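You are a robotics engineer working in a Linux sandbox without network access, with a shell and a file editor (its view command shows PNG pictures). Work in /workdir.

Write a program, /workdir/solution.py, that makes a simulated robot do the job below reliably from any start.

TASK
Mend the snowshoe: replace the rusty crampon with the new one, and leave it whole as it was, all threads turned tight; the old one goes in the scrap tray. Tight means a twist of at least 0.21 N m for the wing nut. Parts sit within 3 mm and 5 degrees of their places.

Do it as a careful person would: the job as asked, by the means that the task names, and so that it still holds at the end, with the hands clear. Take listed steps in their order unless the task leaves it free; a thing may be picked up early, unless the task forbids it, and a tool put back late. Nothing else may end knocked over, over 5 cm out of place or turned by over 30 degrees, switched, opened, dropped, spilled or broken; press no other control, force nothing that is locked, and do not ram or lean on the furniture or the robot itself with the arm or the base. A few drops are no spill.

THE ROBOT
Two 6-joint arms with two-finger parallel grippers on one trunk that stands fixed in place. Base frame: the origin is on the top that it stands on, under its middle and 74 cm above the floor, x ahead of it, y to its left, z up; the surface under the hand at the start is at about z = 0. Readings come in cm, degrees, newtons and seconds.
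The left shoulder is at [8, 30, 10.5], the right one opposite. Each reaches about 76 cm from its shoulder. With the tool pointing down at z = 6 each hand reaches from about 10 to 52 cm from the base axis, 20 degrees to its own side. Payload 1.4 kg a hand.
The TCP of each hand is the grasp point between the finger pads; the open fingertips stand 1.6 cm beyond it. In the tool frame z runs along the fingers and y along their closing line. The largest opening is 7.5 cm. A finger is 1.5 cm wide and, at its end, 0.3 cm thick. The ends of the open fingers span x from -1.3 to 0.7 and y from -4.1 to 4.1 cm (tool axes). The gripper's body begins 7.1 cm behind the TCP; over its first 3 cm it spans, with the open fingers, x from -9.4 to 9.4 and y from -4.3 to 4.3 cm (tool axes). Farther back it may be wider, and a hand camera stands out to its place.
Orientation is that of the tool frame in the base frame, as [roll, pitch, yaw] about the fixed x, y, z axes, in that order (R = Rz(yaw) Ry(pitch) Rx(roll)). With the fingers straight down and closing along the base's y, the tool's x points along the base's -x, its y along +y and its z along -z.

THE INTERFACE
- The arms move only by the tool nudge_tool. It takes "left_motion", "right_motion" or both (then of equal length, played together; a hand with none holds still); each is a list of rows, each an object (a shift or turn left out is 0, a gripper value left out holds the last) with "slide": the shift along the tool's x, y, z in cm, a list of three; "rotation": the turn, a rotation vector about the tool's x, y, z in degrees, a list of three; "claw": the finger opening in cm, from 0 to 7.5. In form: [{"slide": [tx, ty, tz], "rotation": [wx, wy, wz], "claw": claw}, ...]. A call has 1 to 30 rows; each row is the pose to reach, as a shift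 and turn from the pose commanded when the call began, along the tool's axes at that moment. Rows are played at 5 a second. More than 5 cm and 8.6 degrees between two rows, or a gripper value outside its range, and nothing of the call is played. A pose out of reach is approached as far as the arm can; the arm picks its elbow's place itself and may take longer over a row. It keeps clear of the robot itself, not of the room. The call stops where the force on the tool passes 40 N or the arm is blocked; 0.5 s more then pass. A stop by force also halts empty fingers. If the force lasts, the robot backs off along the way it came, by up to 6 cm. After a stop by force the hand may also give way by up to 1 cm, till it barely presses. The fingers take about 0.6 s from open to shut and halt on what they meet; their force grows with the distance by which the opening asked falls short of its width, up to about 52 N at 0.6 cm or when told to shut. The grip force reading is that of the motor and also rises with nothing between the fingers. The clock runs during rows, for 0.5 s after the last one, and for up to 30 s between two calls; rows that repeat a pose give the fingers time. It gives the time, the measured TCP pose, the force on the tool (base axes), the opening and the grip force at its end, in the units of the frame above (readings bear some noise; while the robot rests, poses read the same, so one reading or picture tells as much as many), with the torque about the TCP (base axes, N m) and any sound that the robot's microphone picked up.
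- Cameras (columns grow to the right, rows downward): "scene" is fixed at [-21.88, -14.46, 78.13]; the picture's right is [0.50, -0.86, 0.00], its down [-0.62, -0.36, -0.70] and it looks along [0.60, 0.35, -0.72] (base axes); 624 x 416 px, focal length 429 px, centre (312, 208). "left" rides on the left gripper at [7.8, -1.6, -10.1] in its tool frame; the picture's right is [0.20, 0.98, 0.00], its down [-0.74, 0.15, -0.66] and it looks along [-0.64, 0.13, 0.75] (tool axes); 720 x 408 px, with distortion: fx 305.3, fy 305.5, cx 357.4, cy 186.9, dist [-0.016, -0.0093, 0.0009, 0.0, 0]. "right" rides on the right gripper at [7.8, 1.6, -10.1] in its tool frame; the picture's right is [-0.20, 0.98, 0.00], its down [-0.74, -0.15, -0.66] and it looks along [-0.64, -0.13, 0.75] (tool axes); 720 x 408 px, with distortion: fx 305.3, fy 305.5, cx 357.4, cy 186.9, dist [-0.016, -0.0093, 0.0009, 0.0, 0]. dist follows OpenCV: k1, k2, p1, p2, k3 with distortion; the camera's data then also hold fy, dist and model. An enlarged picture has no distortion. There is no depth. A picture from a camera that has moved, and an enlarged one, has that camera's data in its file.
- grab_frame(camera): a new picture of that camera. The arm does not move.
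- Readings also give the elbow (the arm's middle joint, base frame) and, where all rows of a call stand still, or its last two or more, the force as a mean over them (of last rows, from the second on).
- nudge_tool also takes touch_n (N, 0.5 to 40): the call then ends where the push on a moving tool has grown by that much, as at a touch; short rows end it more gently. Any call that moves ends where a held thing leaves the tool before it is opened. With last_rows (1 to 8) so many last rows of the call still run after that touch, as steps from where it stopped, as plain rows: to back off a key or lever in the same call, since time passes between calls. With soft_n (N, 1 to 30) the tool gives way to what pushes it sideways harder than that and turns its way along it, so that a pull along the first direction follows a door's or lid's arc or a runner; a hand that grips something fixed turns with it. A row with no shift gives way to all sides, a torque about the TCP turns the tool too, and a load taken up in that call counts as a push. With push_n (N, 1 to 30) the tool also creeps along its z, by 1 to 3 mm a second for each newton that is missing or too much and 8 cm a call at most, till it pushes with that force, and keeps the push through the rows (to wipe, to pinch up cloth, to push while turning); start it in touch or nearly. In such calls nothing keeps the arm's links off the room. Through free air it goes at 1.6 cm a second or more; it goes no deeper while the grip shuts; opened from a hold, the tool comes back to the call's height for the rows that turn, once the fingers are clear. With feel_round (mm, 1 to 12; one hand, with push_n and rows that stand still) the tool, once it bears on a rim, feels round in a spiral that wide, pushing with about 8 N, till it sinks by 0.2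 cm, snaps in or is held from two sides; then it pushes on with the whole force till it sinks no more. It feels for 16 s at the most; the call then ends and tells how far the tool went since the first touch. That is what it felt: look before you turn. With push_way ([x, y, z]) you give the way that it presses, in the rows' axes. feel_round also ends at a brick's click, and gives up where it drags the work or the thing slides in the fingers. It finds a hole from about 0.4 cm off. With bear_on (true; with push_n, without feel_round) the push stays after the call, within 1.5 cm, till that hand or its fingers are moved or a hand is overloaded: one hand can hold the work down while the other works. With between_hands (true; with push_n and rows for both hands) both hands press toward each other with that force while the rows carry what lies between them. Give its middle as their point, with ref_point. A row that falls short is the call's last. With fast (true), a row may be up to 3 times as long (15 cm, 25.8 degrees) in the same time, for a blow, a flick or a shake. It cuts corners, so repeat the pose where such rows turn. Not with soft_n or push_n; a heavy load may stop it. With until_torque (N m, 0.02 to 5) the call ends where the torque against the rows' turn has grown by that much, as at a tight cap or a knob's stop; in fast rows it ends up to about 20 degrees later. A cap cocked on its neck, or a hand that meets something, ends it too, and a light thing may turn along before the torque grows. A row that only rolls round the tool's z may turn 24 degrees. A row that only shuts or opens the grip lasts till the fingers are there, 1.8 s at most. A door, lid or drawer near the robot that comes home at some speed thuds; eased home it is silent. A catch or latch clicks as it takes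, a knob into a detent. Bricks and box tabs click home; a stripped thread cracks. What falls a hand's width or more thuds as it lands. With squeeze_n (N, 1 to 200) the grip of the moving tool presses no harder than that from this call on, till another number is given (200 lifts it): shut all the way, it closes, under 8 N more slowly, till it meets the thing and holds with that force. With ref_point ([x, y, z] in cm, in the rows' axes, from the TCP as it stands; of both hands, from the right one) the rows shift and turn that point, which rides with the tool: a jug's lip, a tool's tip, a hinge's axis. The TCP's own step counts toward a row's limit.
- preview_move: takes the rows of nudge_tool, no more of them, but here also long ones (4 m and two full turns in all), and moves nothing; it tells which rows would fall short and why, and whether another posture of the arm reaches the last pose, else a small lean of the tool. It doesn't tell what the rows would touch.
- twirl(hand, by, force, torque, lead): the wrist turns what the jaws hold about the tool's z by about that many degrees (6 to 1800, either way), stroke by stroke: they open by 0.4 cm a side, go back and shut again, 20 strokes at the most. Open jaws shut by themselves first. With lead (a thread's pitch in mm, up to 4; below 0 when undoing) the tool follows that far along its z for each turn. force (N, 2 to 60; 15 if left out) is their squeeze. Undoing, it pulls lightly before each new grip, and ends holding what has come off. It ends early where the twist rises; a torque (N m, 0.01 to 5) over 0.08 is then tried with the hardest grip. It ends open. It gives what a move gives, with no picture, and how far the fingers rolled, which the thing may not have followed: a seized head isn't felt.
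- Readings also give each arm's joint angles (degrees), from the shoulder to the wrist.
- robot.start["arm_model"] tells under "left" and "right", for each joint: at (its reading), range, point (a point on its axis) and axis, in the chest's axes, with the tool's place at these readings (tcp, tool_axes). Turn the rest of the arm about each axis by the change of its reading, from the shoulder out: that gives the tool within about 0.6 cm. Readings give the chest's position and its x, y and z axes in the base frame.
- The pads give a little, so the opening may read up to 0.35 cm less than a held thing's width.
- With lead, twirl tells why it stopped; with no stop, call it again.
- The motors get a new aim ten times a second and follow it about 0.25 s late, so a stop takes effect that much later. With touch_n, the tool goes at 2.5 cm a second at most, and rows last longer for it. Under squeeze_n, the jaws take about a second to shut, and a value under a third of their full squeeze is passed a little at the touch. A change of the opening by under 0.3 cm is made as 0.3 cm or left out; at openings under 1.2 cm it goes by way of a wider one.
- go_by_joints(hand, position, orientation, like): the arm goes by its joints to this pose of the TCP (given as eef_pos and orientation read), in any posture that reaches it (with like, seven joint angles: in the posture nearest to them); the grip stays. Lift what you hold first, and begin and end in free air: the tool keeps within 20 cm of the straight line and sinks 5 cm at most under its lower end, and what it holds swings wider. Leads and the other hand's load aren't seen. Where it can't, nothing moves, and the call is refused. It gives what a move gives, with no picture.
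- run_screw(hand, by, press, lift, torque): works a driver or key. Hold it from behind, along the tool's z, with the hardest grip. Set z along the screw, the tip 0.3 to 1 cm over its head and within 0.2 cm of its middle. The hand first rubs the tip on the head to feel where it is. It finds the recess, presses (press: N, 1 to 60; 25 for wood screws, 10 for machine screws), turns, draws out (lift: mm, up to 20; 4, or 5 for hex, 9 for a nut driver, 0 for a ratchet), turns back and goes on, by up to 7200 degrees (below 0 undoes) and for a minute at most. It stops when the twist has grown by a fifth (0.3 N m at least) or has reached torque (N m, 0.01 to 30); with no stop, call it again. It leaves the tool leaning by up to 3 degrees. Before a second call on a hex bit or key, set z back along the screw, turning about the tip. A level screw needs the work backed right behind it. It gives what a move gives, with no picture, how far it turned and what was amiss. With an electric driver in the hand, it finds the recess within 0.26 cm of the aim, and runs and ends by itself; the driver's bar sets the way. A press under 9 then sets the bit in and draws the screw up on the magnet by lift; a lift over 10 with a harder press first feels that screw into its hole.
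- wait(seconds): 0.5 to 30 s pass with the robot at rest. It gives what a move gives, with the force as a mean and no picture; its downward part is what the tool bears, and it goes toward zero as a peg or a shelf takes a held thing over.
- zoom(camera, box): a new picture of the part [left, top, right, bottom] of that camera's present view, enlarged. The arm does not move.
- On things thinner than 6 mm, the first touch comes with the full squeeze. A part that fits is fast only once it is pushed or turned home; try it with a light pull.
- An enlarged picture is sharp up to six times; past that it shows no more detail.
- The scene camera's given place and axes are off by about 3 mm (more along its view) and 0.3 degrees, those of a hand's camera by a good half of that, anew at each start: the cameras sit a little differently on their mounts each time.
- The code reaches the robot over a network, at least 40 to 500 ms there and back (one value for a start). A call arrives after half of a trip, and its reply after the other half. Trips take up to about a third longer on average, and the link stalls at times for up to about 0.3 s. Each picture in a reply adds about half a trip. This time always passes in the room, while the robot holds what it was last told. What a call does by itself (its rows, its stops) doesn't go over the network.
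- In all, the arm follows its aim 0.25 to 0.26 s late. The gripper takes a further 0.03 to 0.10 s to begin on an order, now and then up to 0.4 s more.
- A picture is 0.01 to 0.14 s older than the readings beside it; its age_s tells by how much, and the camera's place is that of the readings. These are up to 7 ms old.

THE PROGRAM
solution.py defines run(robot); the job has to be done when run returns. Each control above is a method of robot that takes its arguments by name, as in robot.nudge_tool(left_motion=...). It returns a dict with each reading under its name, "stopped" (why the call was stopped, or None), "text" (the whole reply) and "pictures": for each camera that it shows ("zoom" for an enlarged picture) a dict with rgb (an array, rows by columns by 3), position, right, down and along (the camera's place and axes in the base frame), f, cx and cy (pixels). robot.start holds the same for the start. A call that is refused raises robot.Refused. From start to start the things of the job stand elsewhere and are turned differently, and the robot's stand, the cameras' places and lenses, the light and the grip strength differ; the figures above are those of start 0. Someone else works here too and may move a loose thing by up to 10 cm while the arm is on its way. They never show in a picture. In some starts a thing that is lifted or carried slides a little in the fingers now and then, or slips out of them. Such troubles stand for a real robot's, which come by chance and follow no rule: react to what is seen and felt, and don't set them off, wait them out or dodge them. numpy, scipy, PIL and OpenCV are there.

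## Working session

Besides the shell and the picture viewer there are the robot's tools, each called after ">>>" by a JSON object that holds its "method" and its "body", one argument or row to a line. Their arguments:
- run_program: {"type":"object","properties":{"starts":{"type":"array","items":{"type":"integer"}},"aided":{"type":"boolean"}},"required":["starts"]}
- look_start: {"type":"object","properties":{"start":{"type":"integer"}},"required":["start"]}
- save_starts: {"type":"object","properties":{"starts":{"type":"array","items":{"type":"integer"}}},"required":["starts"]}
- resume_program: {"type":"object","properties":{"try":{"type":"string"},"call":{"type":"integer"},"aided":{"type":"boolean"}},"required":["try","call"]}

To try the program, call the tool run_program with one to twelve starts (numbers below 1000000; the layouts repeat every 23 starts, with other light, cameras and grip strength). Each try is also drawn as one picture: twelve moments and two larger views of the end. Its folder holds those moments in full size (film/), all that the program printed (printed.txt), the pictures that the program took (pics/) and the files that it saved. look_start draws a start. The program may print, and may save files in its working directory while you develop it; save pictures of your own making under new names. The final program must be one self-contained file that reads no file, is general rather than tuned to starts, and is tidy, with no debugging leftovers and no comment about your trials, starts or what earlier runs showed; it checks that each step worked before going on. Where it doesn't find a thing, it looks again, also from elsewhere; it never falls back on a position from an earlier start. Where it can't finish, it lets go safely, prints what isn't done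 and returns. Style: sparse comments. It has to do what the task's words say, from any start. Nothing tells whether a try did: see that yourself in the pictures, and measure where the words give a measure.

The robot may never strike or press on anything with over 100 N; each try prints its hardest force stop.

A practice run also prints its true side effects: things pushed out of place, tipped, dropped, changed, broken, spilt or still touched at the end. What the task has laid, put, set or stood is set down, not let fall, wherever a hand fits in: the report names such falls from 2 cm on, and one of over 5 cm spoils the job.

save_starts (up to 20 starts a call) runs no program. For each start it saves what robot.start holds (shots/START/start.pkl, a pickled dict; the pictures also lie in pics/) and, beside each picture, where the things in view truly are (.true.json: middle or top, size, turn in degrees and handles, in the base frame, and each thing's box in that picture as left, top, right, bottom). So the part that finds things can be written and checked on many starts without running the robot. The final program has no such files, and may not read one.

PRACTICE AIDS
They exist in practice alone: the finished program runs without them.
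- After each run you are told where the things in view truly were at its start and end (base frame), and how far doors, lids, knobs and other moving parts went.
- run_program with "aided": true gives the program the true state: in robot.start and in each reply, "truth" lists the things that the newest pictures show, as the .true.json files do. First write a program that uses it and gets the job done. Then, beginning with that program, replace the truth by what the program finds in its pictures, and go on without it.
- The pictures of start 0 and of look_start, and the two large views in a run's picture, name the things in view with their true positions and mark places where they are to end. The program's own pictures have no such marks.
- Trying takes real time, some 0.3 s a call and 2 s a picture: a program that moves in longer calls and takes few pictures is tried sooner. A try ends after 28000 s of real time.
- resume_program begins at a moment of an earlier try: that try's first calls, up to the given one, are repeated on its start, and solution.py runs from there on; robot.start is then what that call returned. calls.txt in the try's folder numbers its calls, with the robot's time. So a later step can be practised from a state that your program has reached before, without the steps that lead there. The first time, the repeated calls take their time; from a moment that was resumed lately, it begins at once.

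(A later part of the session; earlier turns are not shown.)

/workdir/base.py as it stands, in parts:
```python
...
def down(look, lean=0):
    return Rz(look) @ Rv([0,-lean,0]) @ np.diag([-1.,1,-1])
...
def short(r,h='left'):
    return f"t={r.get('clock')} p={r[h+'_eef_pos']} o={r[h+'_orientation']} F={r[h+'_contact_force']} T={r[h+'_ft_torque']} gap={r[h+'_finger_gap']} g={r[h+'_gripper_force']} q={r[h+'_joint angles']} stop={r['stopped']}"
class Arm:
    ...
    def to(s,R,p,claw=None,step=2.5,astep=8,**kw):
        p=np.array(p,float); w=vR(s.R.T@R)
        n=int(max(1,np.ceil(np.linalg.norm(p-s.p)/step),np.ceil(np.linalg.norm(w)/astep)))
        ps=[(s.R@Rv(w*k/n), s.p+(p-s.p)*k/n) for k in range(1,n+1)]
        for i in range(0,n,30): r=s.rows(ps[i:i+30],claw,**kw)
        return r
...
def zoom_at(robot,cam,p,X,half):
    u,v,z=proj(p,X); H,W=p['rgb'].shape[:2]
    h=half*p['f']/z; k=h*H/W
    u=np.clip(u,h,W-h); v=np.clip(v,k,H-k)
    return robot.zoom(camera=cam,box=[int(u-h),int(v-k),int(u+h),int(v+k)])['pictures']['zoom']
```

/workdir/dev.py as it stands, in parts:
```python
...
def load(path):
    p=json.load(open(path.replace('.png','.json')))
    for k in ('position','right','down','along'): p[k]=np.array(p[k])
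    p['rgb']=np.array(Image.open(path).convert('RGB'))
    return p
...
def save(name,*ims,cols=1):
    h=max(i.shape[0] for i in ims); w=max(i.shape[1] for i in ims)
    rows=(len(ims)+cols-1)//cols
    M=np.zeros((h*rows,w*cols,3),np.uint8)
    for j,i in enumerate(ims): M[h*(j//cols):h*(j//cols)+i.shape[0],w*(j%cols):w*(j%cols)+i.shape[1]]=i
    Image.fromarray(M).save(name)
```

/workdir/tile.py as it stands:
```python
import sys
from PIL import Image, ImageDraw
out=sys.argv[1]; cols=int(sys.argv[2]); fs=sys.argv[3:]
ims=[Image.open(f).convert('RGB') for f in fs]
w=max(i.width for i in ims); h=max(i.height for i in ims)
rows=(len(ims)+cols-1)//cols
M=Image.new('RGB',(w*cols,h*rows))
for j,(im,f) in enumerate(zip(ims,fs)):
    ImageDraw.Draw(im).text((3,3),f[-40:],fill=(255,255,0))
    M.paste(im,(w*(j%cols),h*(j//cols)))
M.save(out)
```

View /workdir/v/a.png

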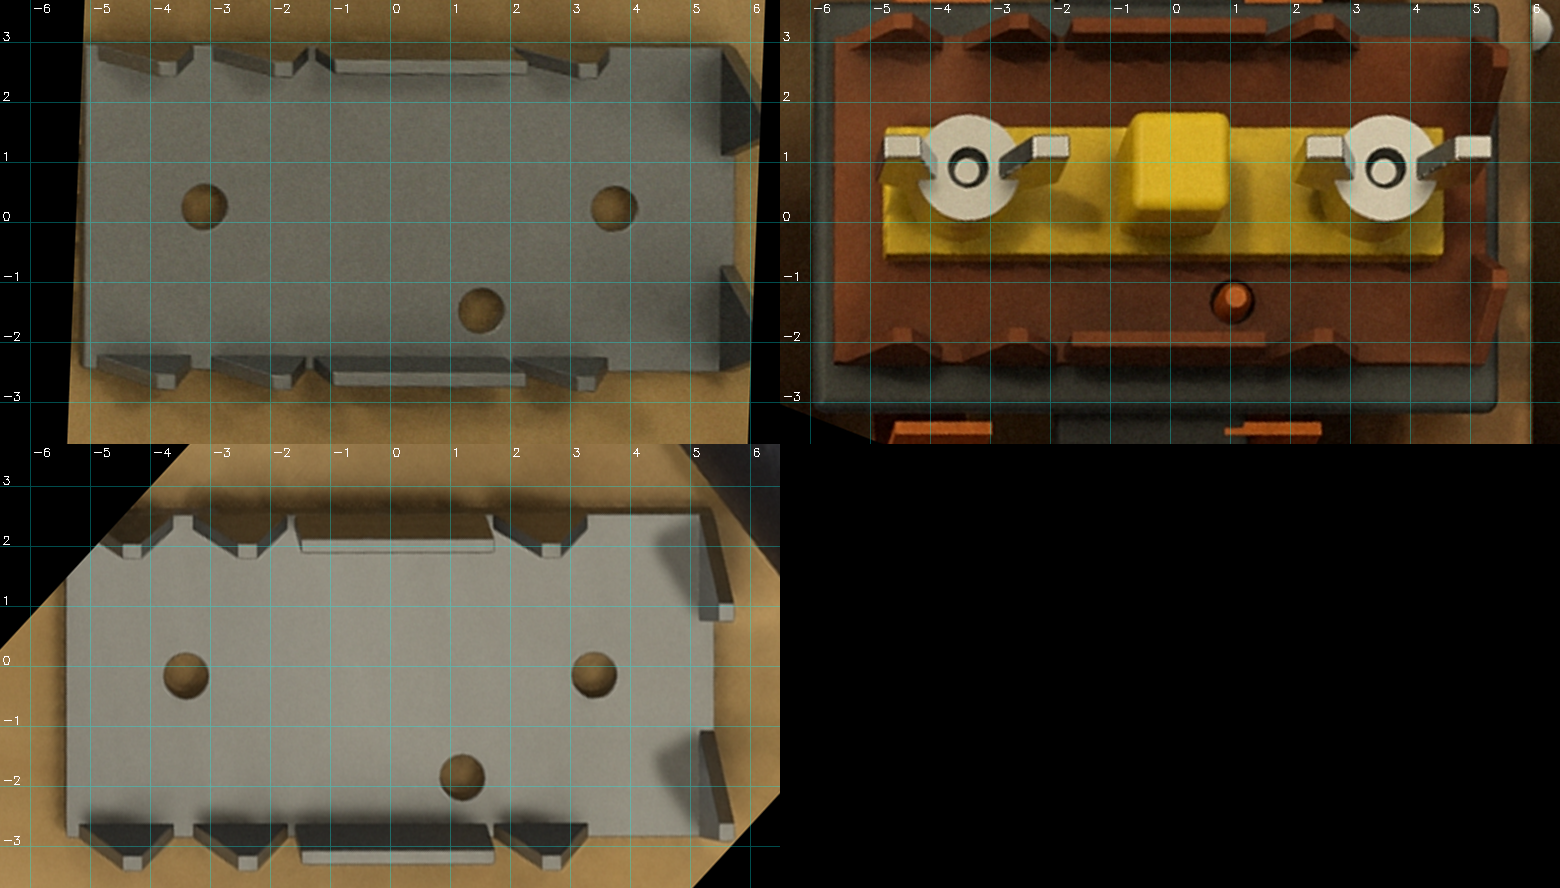

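View /workdir/v/b.png

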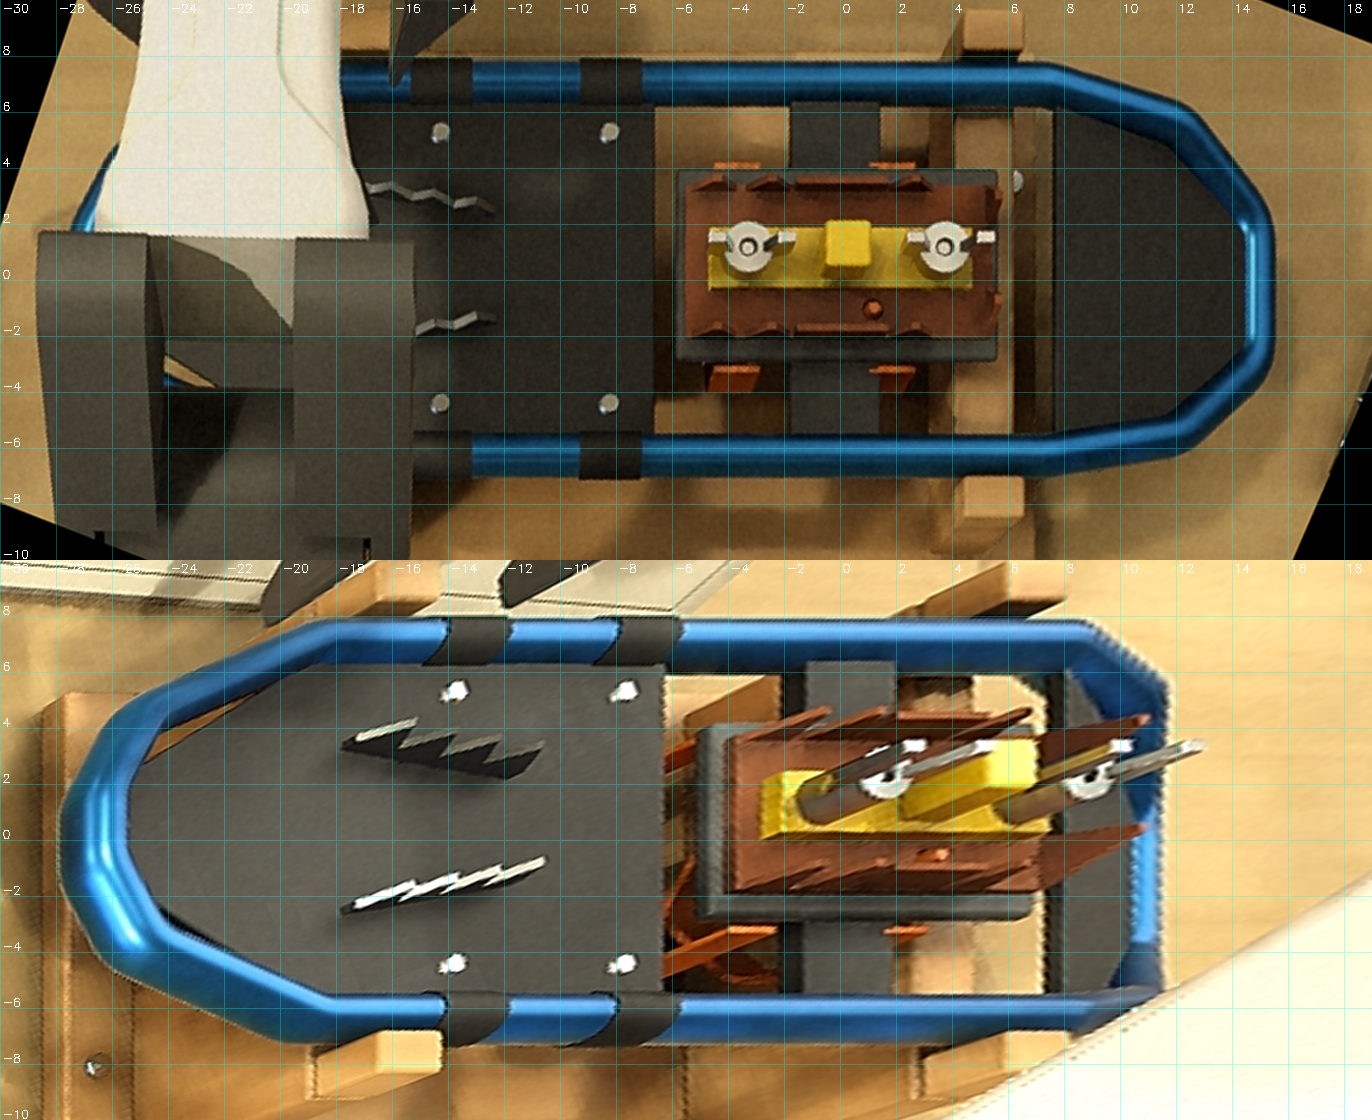

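```bash
cd /workdir; mkdir -p src; cat > src/a_geom.py <<'E'
"""Replace the rusty crampon of a snowshoe. Lengths are in cm, angles in degrees, poses are 4x4 matrices."""
import cv2
import numpy as np
from scipy.optimize import least_squares
from scipy.spatial import ConvexHull
from scipy.spatial.transform import Rotation


# ---------------------------------------------------------------- poses

def turn(vector):
    return Rotation.from_rotvec(vector, degrees=True).as_matrix()


def turn_vector(matrix):
    return Rotation.from_matrix(matrix[:3, :3]).as_rotvec(degrees=True)


def pose(position=(0, 0, 0), axes=np.eye(3)):
    result = np.eye(4)
    result[:3, :3], result[:3, 3] = axes, position
    return result


def flat(x, y, z, yaw=0.0):
    return pose((x, y, z), turn((0, 0, yaw)))


def inv(frame):
    return pose(-frame[:3, :3].T @ frame[:3, 3], frame[:3, :3].T)


def apply(frame, points):
    return np.asarray(points, float) @ frame[:3, :3].T + frame[:3, 3]


def wrap(angle, period=360.0):
    return (angle + period / 2) % period - period / 2


def yaw_of(frame):
    return np.degrees(np.arctan2(frame[1, 0] - frame[0, 1], frame[0, 0] + frame[1, 1]))


def tilt_of(frame):
    return np.degrees(np.arccos(np.clip(frame[2, 2], -1, 1)))


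def unit(vectors):
    return vectors / np.maximum(np.linalg.norm(vectors, axis=-1, keepdims=True), 1e-9)


def norm(vector):
    return float(np.linalg.norm(vector))
E
cat > src/b_body.py <<'E'


# ---------------------------------------------------------------- shapes

# Typical looks as (log red/green, log green/blue, weighted log brightness); ANY and CHROME have none.
ANY, CHROME, BLUE, BLACK, GREY, RUST, YELLOW, ORANGE, RED, WOOD, HOLE = range(11)
LOOKS = np.array([[0, 0, 0], [0, 0, 0], [-0.8, -0.3, -0.2], [0.03, 0.08, -0.35], [0.03, 0.08, 0.0],
                  [0.55, 0.35, -0.25], [0.15, 1.4, 0.1], [0.7, 0.9, 0.0], [1.2, 0.2, -0.1],
                  [0.22, 0.5, 0.15], [0.1, 0.2, -0.5]])


class Body:
    """Convex solids, and points sampled along their edges."""

    def __init__(self, spacing):
        self.spacing = spacing
        self.solids = []
        self.samples = np.zeros((0, 15))

    def _sample(self, a, b, normal_a, normal_b, sharp, inner=-1):
        length = norm(b - a)
        count = max(1, round(length / self.spacing))
        rows = [[*(a + (b - a) * (k + 0.5) / count), *(b - a) / length, *normal_a, *normal_b,
                 sharp, inner, length / count / self.spacing] for k in range(count)]
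        self.samples = np.vstack([self.samples, rows])

    def solid(self, points, colour, edges=True):
        points = np.array(points, float)
        hull = ConvexHull(points)
        centre = points.mean(0)
        planes = np.unique(hull.equations.round(6), axis=0)
        self.solids.append((planes, centre, np.linalg.norm(points - centre, axis=1).max(), colour))
        normals = hull.equations[:, :3]
        for i, corners in enumerate(hull.simplices if edges else []):
            for k, j in enumerate(hull.neighbors[i]):
                bend = normals[i] @ normals[j]
                if j > i and bend < 0.9999:
                    self._sample(*points[np.delete(corners, k)], normals[i], normals[j], bend < 0.85)

    def box(self, xs, ys, zs, colour, edges=True):
        self.solid([(x, y, z) for x in xs for y in ys for z in zs], colour, edges)

    def rod(self, stations, colour, sides=16, edges=True):
        """A solid of revolution through (centre, radius) stations."""
        axis = unit(np.subtract(stations[-1][0], stations[0][0]).astype(float))
        u = unit(np.cross(axis, (0, 1, 0) if abs(axis[1]) < 0.9 else (1, 0, 0)))
        angles = np.arange(sides) * 2 * np.pi / sides
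        circle = np.outer(np.cos(angles), u) + np.outer(np.sin(angles), np.cross(axis, u))
        self.solid(np.vstack([np.add(c, r * circle) for c, r in stations]), colour, edges)

    def ring(self, x, y, z, radius, inner):
        """The rim of a hole in a face that looks up."""
        angles = np.linspace(0, 2 * np.pi, 21)
        points = np.c_[x + radius * np.cos(angles), y + radius * np.sin(angles), np.full(21, z)]
        for a, b in zip(points, points[1:]):
            self._sample(a, b, (0, 0, 1), (0, 0, 1), True, inner)


def cast(origin, rays, things):
    """Depth, colour and normal of the first solid along each ray."""
    depth = np.full(len(rays), np.inf)
    colours = np.full(len(rays), ANY)
    normals = np.zeros((len(rays), 3))
    for body, frame in things:
        start, ways = apply(inv(frame), origin), rays @ frame[:3, :3]
        for planes, centre, radius, colour in body.solids:
            along = ways @ (centre - start)
            near = np.flatnonzero(norm(centre - start) ** 2 - along ** 2 < radius ** 2)
            if not len(near):
                continue
            slope = ways[near] @ planes[:, :3].T
            t = -(planes[:, :3] @ start + planes[:, 3] + 0.002) / np.where(slope == 0, 1e-12, slope)
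            entries = np.where(slope < 0, t, -np.inf)
            entry, leave = entries.max(1), np.where(slope >= 0, t, np.inf).min(1)
            hit = (entry < leave) & (entry > 0) & (entry < depth[near])
            depth[near[hit]], colours[near[hit]] = entry[hit], colour
            normals[near[hit]] = planes[entries[hit].argmax(1), :3] @ frame[:3, :3].T
    return depth, colours, normals
E
cat > src/d_view.py <<'E'


# ---------------------------------------------------------------- pictures

class View:
    """An undistorted picture with its camera's pose."""

    def __init__(self, picture):
        self.f, self.centre = picture['f'], np.array([picture['cx'], picture['cy']], float)
        self.rgb = picture['rgb']
        if 'dist' in picture:
            given = np.array([[self.f, 0, picture['cx']], [0, picture['fy'], picture['cy']], [0, 0, 1]])
            plain = np.array([[self.f, 0, picture['cx']], [0, self.f, picture['cy']], [0, 0, 1]])
            self.rgb = cv2.undistort(self.rgb, given, np.array(picture['dist'], float), None, plain)
        axes = np.column_stack([picture['right'], picture['down'], picture['along']])
        self.frame = pose(picture['position'], Rotation.from_matrix(axes).as_matrix())
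        self.size = np.array(self.rgb.shape[1::-1])
        logs = np.log(cv2.GaussianBlur(self.rgb.astype(np.float32), (0, 0), 0.8) + 14)
        red, green, blue = np.moveaxis(logs, 2, 0)
        self.look = np.dstack([red - green, green - blue, 0.5 * (logs.mean(2) - np.log(115))]).astype(np.float32)

    def project(self, points):
        local = (np.asarray(points, float) - self.frame[:3, 3]) @ self.frame[:3, :3]
        return self.centre + self.f * local[..., :2] / np.maximum(local[..., 2:], 0.1)

    def rays(self, pixels):
        plane = (np.asarray(pixels, float) - self.centre) / self.f
        return unit(np.concatenate([plane, np.ones_like(plane[..., :1])], -1)) @ self.frame[:3, :3].T

    def on_level(self, pixels, z):
        rays = self.rays(pixels)
        return self.frame[:3, 3] + rays * (z - self.frame[2, 3]) / np.minimum(rays[..., 2:], -1e-3)

    def shows(self, pixels, margin=0):
        return np.all((pixels >= margin) & (pixels <= self.size - 1 - margin), axis=-1)


def pick(image, pixels):
    return cv2.remap(image, pixels[..., 0].astype(np.float32), pixels[..., 1].astype(np.float32),
                     cv2.INTER_LINEAR, borderMode=cv2.BORDER_REPLICATE)


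class Outline:
    """The edges of some things as a view should show them, with the contrast expected across each."""

    def __init__(self, view, things, others=(), ground=ANY, anywhere=False):
        eye = view.frame[:3, 3]
        points, tangents, weights, inner = [], [], [], []
        for body, frame in things:
            s = body.samples
            to_eye = apply(inv(frame), eye) - s[:, :3]
            front_a, front_b = (s[:, 6:9] * to_eye).sum(1) > 0, (s[:, 9:12] * to_eye).sum(1) > 0
            s = s[np.where(s[:, 12] > 0, front_a | front_b, front_a != front_b)]
            points.append(apply(frame, s[:, :3]))
            tangents.append(s[:, 3:6] @ frame[:3, :3].T)
            inner.append(s[:, 13].astype(int))
            weights.append(s[:, 14])
        points, tangents, weights, inner = map(np.concatenate, (points, tangents, weights, inner))
        pixels = view.project(points)
        distance = np.linalg.norm(points - eye, axis=1)
        scene = [*things, *others]
        along = (view.project(points + 0.01 * tangents) - pixels) * distance[:, None] / (0.01 * view.f)
        weights = weights * np.minimum(np.linalg.norm(along, axis=1), 1)
        normals = unit(along[:, ::-1] * (1, -1))
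        keep = (view.shows(pixels, 4) | anywhere) & ((points - eye) @ view.frame[:3, 2] > 1)
        keep[keep] = cast(eye, unit(points[keep] - eye), scene)[0] > distance[keep] - 0.04
        points, pixels, normals, weights, inner = (v[keep] for v in (points, pixels, normals, weights, inner))
        (depth_a, colour_a, face_a), (depth_b, colour_b, face_b) = (
            cast(eye, view.rays(pixels + side * normals), scene) for side in (-1.5, 1.5))
        colour_a[np.isinf(depth_a)] = colour_b[np.isinf(depth_b)] = ground
        colour_b = np.where(inner >= 0, inner, colour_b)
        known = (colour_a > CHROME) & (colour_b > CHROME) & (colour_a != colour_b)
        alike = (colour_a == colour_b) & (inner < 0)
        weights = weights * np.where(alike, 0.4 * ((face_a * face_b).sum(1) < 0.85), 1)
        contrast = unit(LOOKS[colour_b] - LOOKS[colour_a]) * known[:, None]
        keep = weights > 0.05
        self.points, self.pixels, self.normals, self.weights, self.contrast, self.known, self.alike = (
            v[keep] for v in (points, pixels, normals, weights, contrast, known, alike))

    def strength(self, steps):
        """How well colour steps (edge, ..., 3) across the edges agree with what is expected, from 0 to 1."""
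        shape = (-1,) + (1,) * (steps.ndim - 2)
        size = np.linalg.norm(steps, axis=-1)
        signed = (steps * self.contrast.reshape(*shape, 3)).sum(-1)
        value = np.where(self.known.reshape(shape), np.maximum(1.4 * signed - 0.4 * size, 0), size)
        return value / (value + 0.15)


def search(view, outline, moves, blur):
    """Scores the outline after each of the rigid moves; blur is the slack in pixels."""
    soft = cv2.GaussianBlur(view.look, (0, 0), blur)
    gx, gy = (cv2.Sobel(soft, cv2.CV_32F, *order) * blur / 3.2 for order in ((1, 0), (0, 1)))
    scores = []
    for chunk in np.array_split(np.asarray(moves), len(moves) // 400 + 1):
        points = np.einsum('mij,nj->nmi', chunk[:, :3, :3], outline.points) + chunk[:, :3, 3]
        pixels = view.project(points)
        nx, ny = outline.normals.T[:, :, None, None]
        dx, dy = pick(gx, pixels), pick(gy, pixels)
        value = outline.strength(dx * nx + dy * ny) - 0.7 * outline.strength(dy * nx - dx * ny)
        scores.append(outline.weights @ (value * view.shows(pixels)) / outline.weights.sum())
    return np.concatenate(scores)


def edge_profiles(view, outline, reach):
    """Edge strength along each normal, at its local peaks, and the offsets of those peaks in pixels."""
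    offsets = np.arange(-reach - 3, reach + 4.0)
    line = outline.pixels[:, None] + offsets[:, None] * outline.normals[:, None]
    side = outline.normals[:, None, ::-1] * (1, -1)
    values = sum(pick(view.look, line + k * side) for k in (-1.5, 0, 1.5)) / 3
    value = outline.strength(0.5 * (values[:, 3:-1] + values[:, 4:] - values[:, 1:-3] - values[:, :-4]))
    value *= view.shows(line[:, 2:-2], 2)
    before, here, after = value[:, :-2], value[:, 1:-1], value[:, 2:]
    peak = (here > before) & (here >= after)
    shift = 0.5 * (before - after) / np.minimum(before - 2 * here + after, -1e-6)
    return here * peak, offsets[3:-3] + shift * peak


def fit(views, parts, frame, slack, others=(), ground=ANY, reaches=(10, 5, 3), prior=None):
    """Refines the pose of a rigid group of parts by their edges.

    slack gives the prior's spread along and about the group's own axes. Returns the pose and the share of
    edges that were found where it puts them.
    """
    prior = frame if prior is None else prior
    stiffness = 1 / np.square(slack)
    share = 0.0
    for reach in reaches:
        things = [(body, frame @ place) for body, place in parts]
        rows = []
        for view in views:
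            outline = Outline(view, things, others, ground)
            if len(outline.points) < 8:
                continue
            local = apply(inv(frame), outline.points)
            slopes = [((view.project(apply(frame @ nudge(step * 0.01), local)) - outline.pixels)
                       * outline.normals).sum(1) / 0.01 for step in np.eye(6)]
            rows.append((np.transpose(slopes), *edge_profiles(view, outline, reach), outline.weights, outline.alike))
        if not rows:
            return frame, 0.0
        slopes, peaks, offsets, weights, alike = (np.concatenate(column) for column in zip(*rows))
        away = inv(prior) @ frame
        away = np.r_[away[:3, 3], turn_vector(away)]
        step = np.zeros(6)
        for width in np.geomspace(reach * 0.6, max(0.8, reach * 0.2), 8):
            miss = offsets - (slopes @ step)[:, None]
            pull = peaks ** 2 * np.exp(-0.5 * (miss / width) ** 2)
            pull /= pull.sum(1, keepdims=True) + 0.03
            w = 0.25 * weights * pull.sum(1)
            target = (pull * offsets).sum(1) / np.maximum(pull.sum(1), 1e-9)
            step = np.linalg.solve(slopes.T @ (slopes * w[:, None]) + np.diag(stiffness),
                                   slopes.T @ (w * target) - stiffness * away)
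        frame = frame @ nudge(step)
        found = (peaks * (np.abs(offsets - (slopes @ step)[:, None]) < 1.5)).max(1) > 0.25
        share = float((weights * ~alike) @ found / max((weights * ~alike).sum(), 1e-6))
    return frame, share


def nudge(step):
    return pose(step[:3], turn(step[3:]))
E
cat > pm.py <<'E'
# parametric models for measuring
exec(open('src/a_geom.py').read()+open('src/b_body.py').read()+open('src/d_view.py').read())
import json
from dev import load,save
P0=dict(cx=5.4,cy=2.7,ct=0.3,th=0.24,tb=0.78,tt=0.15,tz=1.3,fx=1.6,fz=1.3,t1=-4.4,t2=-2.5,t3=2.5,fy=1.8,fb=0.9,ftz=2.1,hr=0.38,px=1.2,py=-1.7,
 bx=4.6,by=1.05,bt=0.5,kx=0.8,kz=2.3,kr=0.15,
 nr=0.85,nh=1.4,nb=0.33,wt=0.18,wo=1.5,wi=0.95,wz=2.5,wl=1.2,wb=0.5,wr=0.55,
 lx0=-5.7,lx1=5.7,ly=3.3,lt=0.6,lr=0.2,pr=0.28,pz=0.8,
 fr=0.8,fy0=6.65,fz0=-1.0,dx=-6.8,dz=-0.8,sx=1.6,sz=-0.8,
 n0=7.5,n1x=12.3,n1y=5.6,n1z=-2.5,n2x=16,n2y=2.2,n2z=-4.6,r0=-19,r1x=-25,r1y=3.8,r2x=-27,r2y=1.3,nd=7.6,ndz=-1.0)
def rbox(b,xs,ys,zs,r,colour):
    pts=[]
    for sx,x in zip((1,-1),xs):
        for sy,y in zip((1,-1),ys):
            for sz,z in zip((1,-1),zs):
                for k in range(3):
                    d=np.array([r,r,r])*0.6; d[k]=0
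                    pts.append(np.array([x,y,z])+d*(sx,sy,sz))
    b.solid(pts,colour)
def crampon(P,col):
    g=type('o',(),P); b=Body(0.2)
    b.box((-g.cx,g.cx),(-g.cy,g.cy),(0,g.ct),col)
    for s in (-1,1):
        ys=(s*g.cy,s*(g.cy-g.th))
        b.box((-g.fx,g.fx),ys,(g.ct,g.fz),col)
        for x in (g.t1,g.t2,g.t3):
            b.solid([(x+k*w,y,z) for k in (-1,1) for y in ys for w,z in ((g.tb,g.ct),(g.tt,g.tz))],col)
        b.solid([(x,s*g.fy+k*w,z) for k in (-1,1) for x in (g.cx,g.cx-g.th) for w,z in ((g.fb,g.ct),(g.tt,g.ftz))],col)
    for x,y in ((-3.4,0),(3.4,0),(g.px,g.py)): b.ring(x,y,g.ct,g.hr,ANY)
    return b
def bar(P):
    g=type('o',(),P); b=Body(0.2)
    b.box((-g.bx,g.bx),(-g.by,g.by),(0,g.bt),YELLOW)
    rbox(b,(-g.kx,g.kx),(-g.kx,g.kx),(g.bt-0.3,g.kz),g.kr,YELLOW)
    return b
def nut(P):
    g=type('o',(),P); b=Body(0.1)
    b.rod([((0,0,0),g.nr),((0,0,g.nh),g.nr)],CHROME,24)
    b.ring(0,0,g.nh,g.nb,ANY)
    for s in (-1,1):
        b.solid([(s*x,y,z) for y in (-g.wt,g.wt) for x,z in ((g.wr,g.nh),(g.wi,g.wz),(g.wo,g.wz),(g.wo,g.wl),(g.nr-0.05,g.wb),(g.wr,g.wb))],CHROME)
    return b
def shoe(P):
    g=type('o',(),P); b=Body(0.4)
    rbox(b,(g.lx0,g.lx1),(-g.ly,g.ly),(-g.lt,0),g.lr,BLACK)
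    b.rod([((g.px,g.py,0),g.pr),((g.px,g.py,g.pz-0.25),g.pr),((g.px,g.py,g.pz),g.pr*0.6)],ORANGE)
    half=[(g.r2x,g.r2y,g.fz0),(g.r1x,g.r1y,g.fz0),(g.r0,g.fy0,g.fz0),(g.n0,g.fy0,g.fz0),(g.n1x,g.n1y,g.n1z),(g.n2x,g.n2y,g.n2z)]
    loop=half+[(x,-y,z) for x,y,z in half[::-1]]
    for a,c in zip(loop,loop[1:]+loop[:1]): b.rod([(a,g.fr),(c,g.fr)],BLUE)
    b.box((g.r0,g.dx),(-g.fy0,g.fy0),(g.dz-0.2,g.dz),BLACK)
    b.box((-g.sx,g.sx),(-g.fy0,g.fy0),(g.sz-0.3,g.sz),BLACK)
    return b
def overlay(view,things,others=(),k=1,ground=ANY):
    o=Outline(view,things,others,ground)
    im=cv2.resize(view.rgb,None,fx=k,fy=k,interpolation=cv2.INTER_CUBIC)
    for p,kn,al in zip(o.pixels,o.known,o.alike):
        q=(p+0.5)*k-0.5
        cv2.circle(im,(int(q[0]*16),int(q[1]*16)),18,(0,255,0) if kn else (255,0,255) if al else (0,255,255),-1,cv2.LINE_AA,4)
    return im
def group(P):
    N=nut(P)
    return [(shoe(P),pose()),(crampon(P,RUST),pose()),(bar(P),pose((0,0,P['ct']))),(N,pose((-3.4,0,P['ct']+P['bt']))),(N,pose((3.4,0,P['ct']+P['bt'])))]
E
cat > t1.py <<'E'
from pm import *
import time
G=group(P0)
S=flat(33.5,10,7.8,-90)
ims=[]
for n in ['003','008','013','017','022','026']:
    v=View(load(f'runs/005_start22/pics/{n}_zoom.png'))
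    t=time.time()
    o=Outline(v,[(b,S@p) for b,p in G[1:3]],[(b,S@p) for b,p in G])
    mv=[pose(v.frame[:3,:3]@(x,y,0)) for x in np.arange(-2,2,.1) for y in np.arange(-2,2,.1)]
    sc=search(v,o,mv,5); T=mv[sc.argmax()]@S
    T,sh=fit([v],G[1:3],T,[1,1,1,6,6,6],reaches=(25,15,10,5))
    T,sh=fit([v],G,T,[1,1,1,6,6,6],reaches=(10,5,3))
    d=inv(S)@T
    print(n,v.f,v.size,sc.max().round(2),d[:3,3].round(2),turn_vector(d).round(1),round(sh,2),round(time.time()-t,2))
    ims.append(overlay(v,[(b,T@p) for b,p in G]))
save('v/a.png',*ims,cols=2)
E
python3 t1.py
```

```text
003 775.4 [720 411] 0.58 [ 0.34 -0.24  0.02] [-0.6 -2.5  0.5] 0.67 0.4
008 783.7 [720 411] 0.53 [ 0.47 -0.2  -0.04] [-1.9 -2.7  0.6] 0.66 0.39
013 774.9 [720 411] 0.48 [ 0.25 -0.16  0.08] [ 0.2 -2.6  0.9] 0.69 0.41
017 786.6 [720 411] 0.47 [ 0.34 -0.13  0.16] [ 0.  -2.6  0.9] 0.73 0.38
022 659.1 [720 411] 0.53 [ 0.4  -0.14  0.08] [ 0.  -2.8 -0.6] 0.73 0.35
026 661.2 [720 411] 0.53 [0.36 0.08 0.33] [-0.1 -3.   0.1] 0.67 0.34
```

View /workdir/v/a.png

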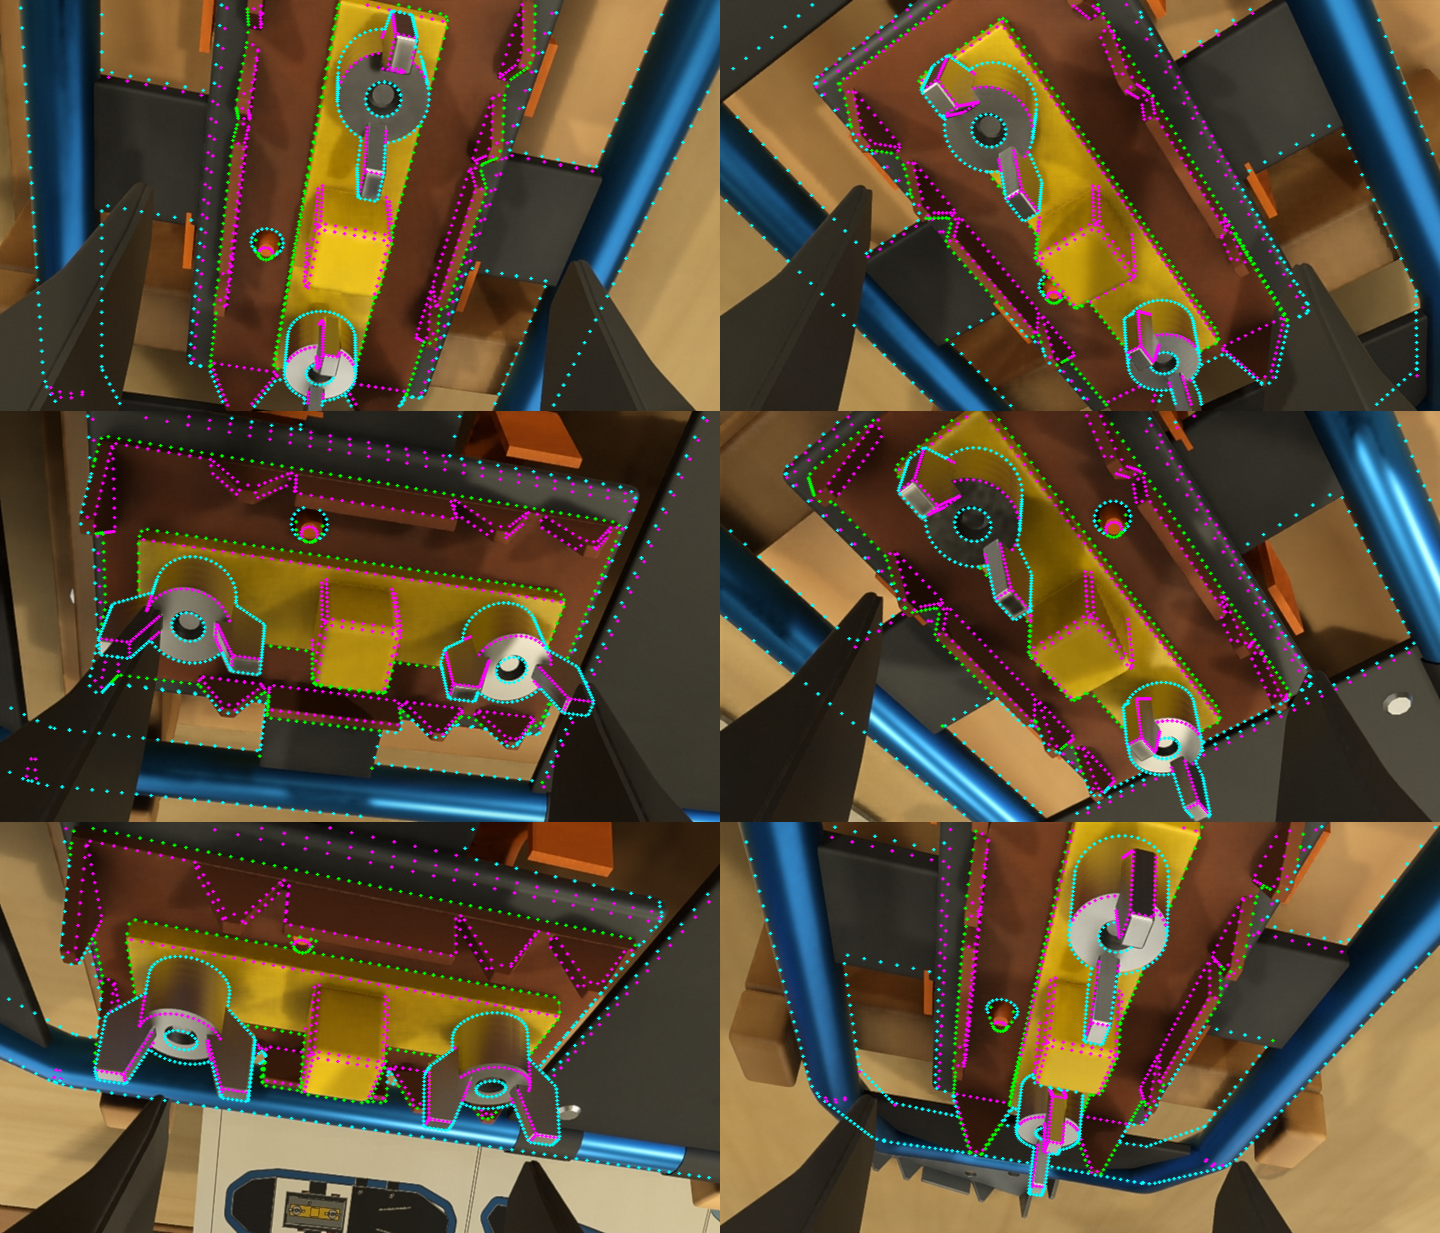

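```bash
cd /workdir; cat > e3.py <<'E'
def run(robot):
    L=Arm(robot,'left'); Rr=Arm(robot,'right')
    sc=robot.start['pictures']['scene']
    log=[]
    L.to(down(0),[36,30,16]); L.to(down(20),[22,44,14])
    for gap in (7.5,5.4,3.0,1.6,0):
        L.rows([(L.R,L.p)]*3,claw=gap); print(short(L.r))
        robot.zoom(camera='left',box=[160,60,560,286]); log.append(L.r)
        robot.zoom(camera='right',box=[160,60,560,286]) if gap==7.5 else 0
    L.rows([(L.R,L.p)]*3,claw=3)
    for look in (20,-20,-70,70):
        r=L.to(down(look),[22,44,14]); zoom_at(robot,'scene',sc,[22,44,17],9); log.append(r)
    L.to(down(0),[30,30,16]); L.to(down(-90),[33.5,13.4,14])
    rng=np.random.default_rng(0)
    for mode in ('none','xyz','circle','z'):
        errs=[]
        for k in range(6):
            p=np.array([33.5,13.4,14])+rng.uniform(-1,1,3)
            R=down(-90+rng.uniform(-20,20))
            L.to(R,p)
            if mode=='xyz':
                L.rows([(R,p+np.array(d)*a) for a in (0.6,0.4,0.25,0.12) for d in ((1,1,1),(-1,-1,-1))]+[(R,p)])
            if mode=='circle':
                L.rows([(R,p+0.6*(1-i/16)*np.array([np.cos(i*np.pi/2),np.sin(i*np.pi/2),(-1)**i])) for i in range(17)])
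            if mode=='z':
                L.rows([(R,p+[0,0,a]) for a in (0.8,-0.6,0.4,-0.25,0.12,0)])
            errs.append(pose(L.r,'left')[1]-p)
        print(mode,np.mean(errs,0).round(2),np.std(errs,0).round(2))
    pickle.dump(log,open('log.pkl','wb'))
E
cat base.py e3.py > solution.py
```

```text
(no output)
```

>>> {"method": "run_program", "body": {
  "starts": [4]
}}

```text
start 4: the program ran to its end; ended at 102 s after 66 calls; force stops 0; side effects: none; picture: runs/006_start4/film.png
truly, at the start (base frame, cm): crampon middle [27.2, -26.8, 1.1], turned -63.0 degrees; clamp bar middle [33.5, 10.0, 9.3], turned -90.0 degrees; wing nut middle [33.5, 13.4, 9.9], turned -90.0 degrees; wing nut middle [33.5, 6.6, 9.9], turned -90.0 degrees; rusty crampon middle [33.5, 10.0, 8.9], turned -90.0 degrees; scrap top [35.1, 49.5, 0.4], turned -120.0 degrees; snowshoe middle [33.5, 15.4, 6.0], turned -90.0 degrees; leaflet middle [57.2, 25.6, 13.3], turned -94.0 degrees; scrap tray middle [35.1, 49.5, 1.6], turned -120.0 degrees
truly, at the end (base frame, cm): crampon middle [27.2, -26.8, 1.1], turned -63.0 degrees; clamp bar middle [33.5, 10.0, 9.3], turned -90.0 degrees; wing nut middle [33.5, 13.4, 9.9], turned -90.0 degrees; wing nut middle [33.5, 6.6, 9.9], turned -90.0 degrees; rusty crampon middle [33.5, 10.0, 8.9], turned -90.0 degrees; scrap top [35.1, 49.5, 0.4], turned -120.0 degrees; snowshoe middle [33.5, 15.4, 6.0], turned -90.0 degrees; leaflet middle [57.2, 25.6, 13.3], turned -94.0 degrees; scrap tray middle [35.1, 49.5, 1.6], turned -120.0 degrees
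t=4.7 p=[21.92, 44.0, 13.99] o=[179.9, -0.6, -160.0] F=[2.3, 0.2, 1.9] T=[0.03, 0.04, 0.04] gap=7.51 g=0.2 q=[-37.4, -3.5, 0.0, 104.8, 79.3, 90.3, -17.4] stop=None
t=6.5 p=[21.89, 44.0, 13.98] o=[179.9, -0.6, -160.0] F=[2.2, 0.7, 1.1] T=[-0.02, 0.04, 0.03] gap=5.4 g=0.0 q=[-37.5, -3.6, 0.0, 104.8, 79.3, 90.3, -17.5] stop=None
t=8.1 p=[21.89, 43.99, 13.98] o=[179.9, -0.6, -160.0] F=[2.2, 1.3, 1.1] T=[-0.03, 0.05, 0.0] gap=3.01 g=0.1 q=[-37.5, -3.6, 0.0, 104.9, 79.3, 90.3, -17.5] stop=None
t=9.7 p=[21.89, 43.99, 13.97] o=[179.9, -0.6, -160.0] F=[2.4, 0.6, 2.0] T=[0.0, 0.04, -0.05] gap=1.6 g=0.0 q=[-37.5, -3.6, 0.0, 104.9, 79.3, 90.3, -17.5] stop=None
t=11.3 p=[21.89, 43.98, 13.97] o=[179.9, -0.6, -160.0] F=[1.9, 0.9, 1.3] T=[-0.02, 0.03, -0.01] gap=0.0 g=46.0 q=[-37.5, -3.6, 0.0, 104.9, 79.3, 90.3, -17.5] stop=None
none [ 0.04  0.05 -0.  ] [0.1  0.08 0.24]
xyz [-0.05  0.05 -0.11] [0.07 0.03 0.14]
circle [-0.    0.07 -0.04] [0.04 0.03 0.03]
z [-0.03  0.05 -0.17] [0.03 0.03 0.17]
```

```bash
cd /workdir; d=$(ls -dt runs/*|head -1); python3 tile.py v/a.png 3 $d/pics/*zoom*.png; head -5 $d/printed.txt
```

```text
t=4.7 p=[21.92, 44.0, 13.99] o=[179.9, -0.6, -160.0] F=[2.3, 0.2, 1.9] T=[0.03, 0.04, 0.04] gap=7.51 g=0.2 q=[-37.4, -3.5, 0.0, 104.8, 79.3, 90.3, -17.4] stop=None
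t=6.5 p=[21.89, 44.0, 13.98] o=[179.9, -0.6, -160.0] F=[2.2, 0.7, 1.1] T=[-0.02, 0.04, 0.03] gap=5.4 g=0.0 q=[-37.5, -3.6, 0.0, 104.8, 79.3, 90.3, -17.5] stop=None
t=8.1 p=[21.89, 43.99, 13.98] o=[179.9, -0.6, -160.0] F=[2.2, 1.3, 1.1] T=[-0.03, 0.05, 0.0] gap=3.01 g=0.1 q=[-37.5, -3.6, 0.0, 104.9, 79.3, 90.3, -17.5] stop=None
t=9.7 p=[21.89, 43.99, 13.97] o=[179.9, -0.6, -160.0] F=[2.4, 0.6, 2.0] T=[0.0, 0.04, -0.05] gap=1.6 g=0.0 q=[-37.5, -3.6, 0.0, 104.9, 79.3, 90.3, -17.5] stop=None
t=11.3 p=[21.89, 43.98, 13.97] o=[179.9, -0.6, -160.0] F=[1.9, 0.9, 1.3] T=[-0.02, 0.03, -0.01] gap=0.0 g=46.0 q=[-37.5, -3.6, 0.0, 104.9, 79.3, 90.3, -17.5] stop=None
```

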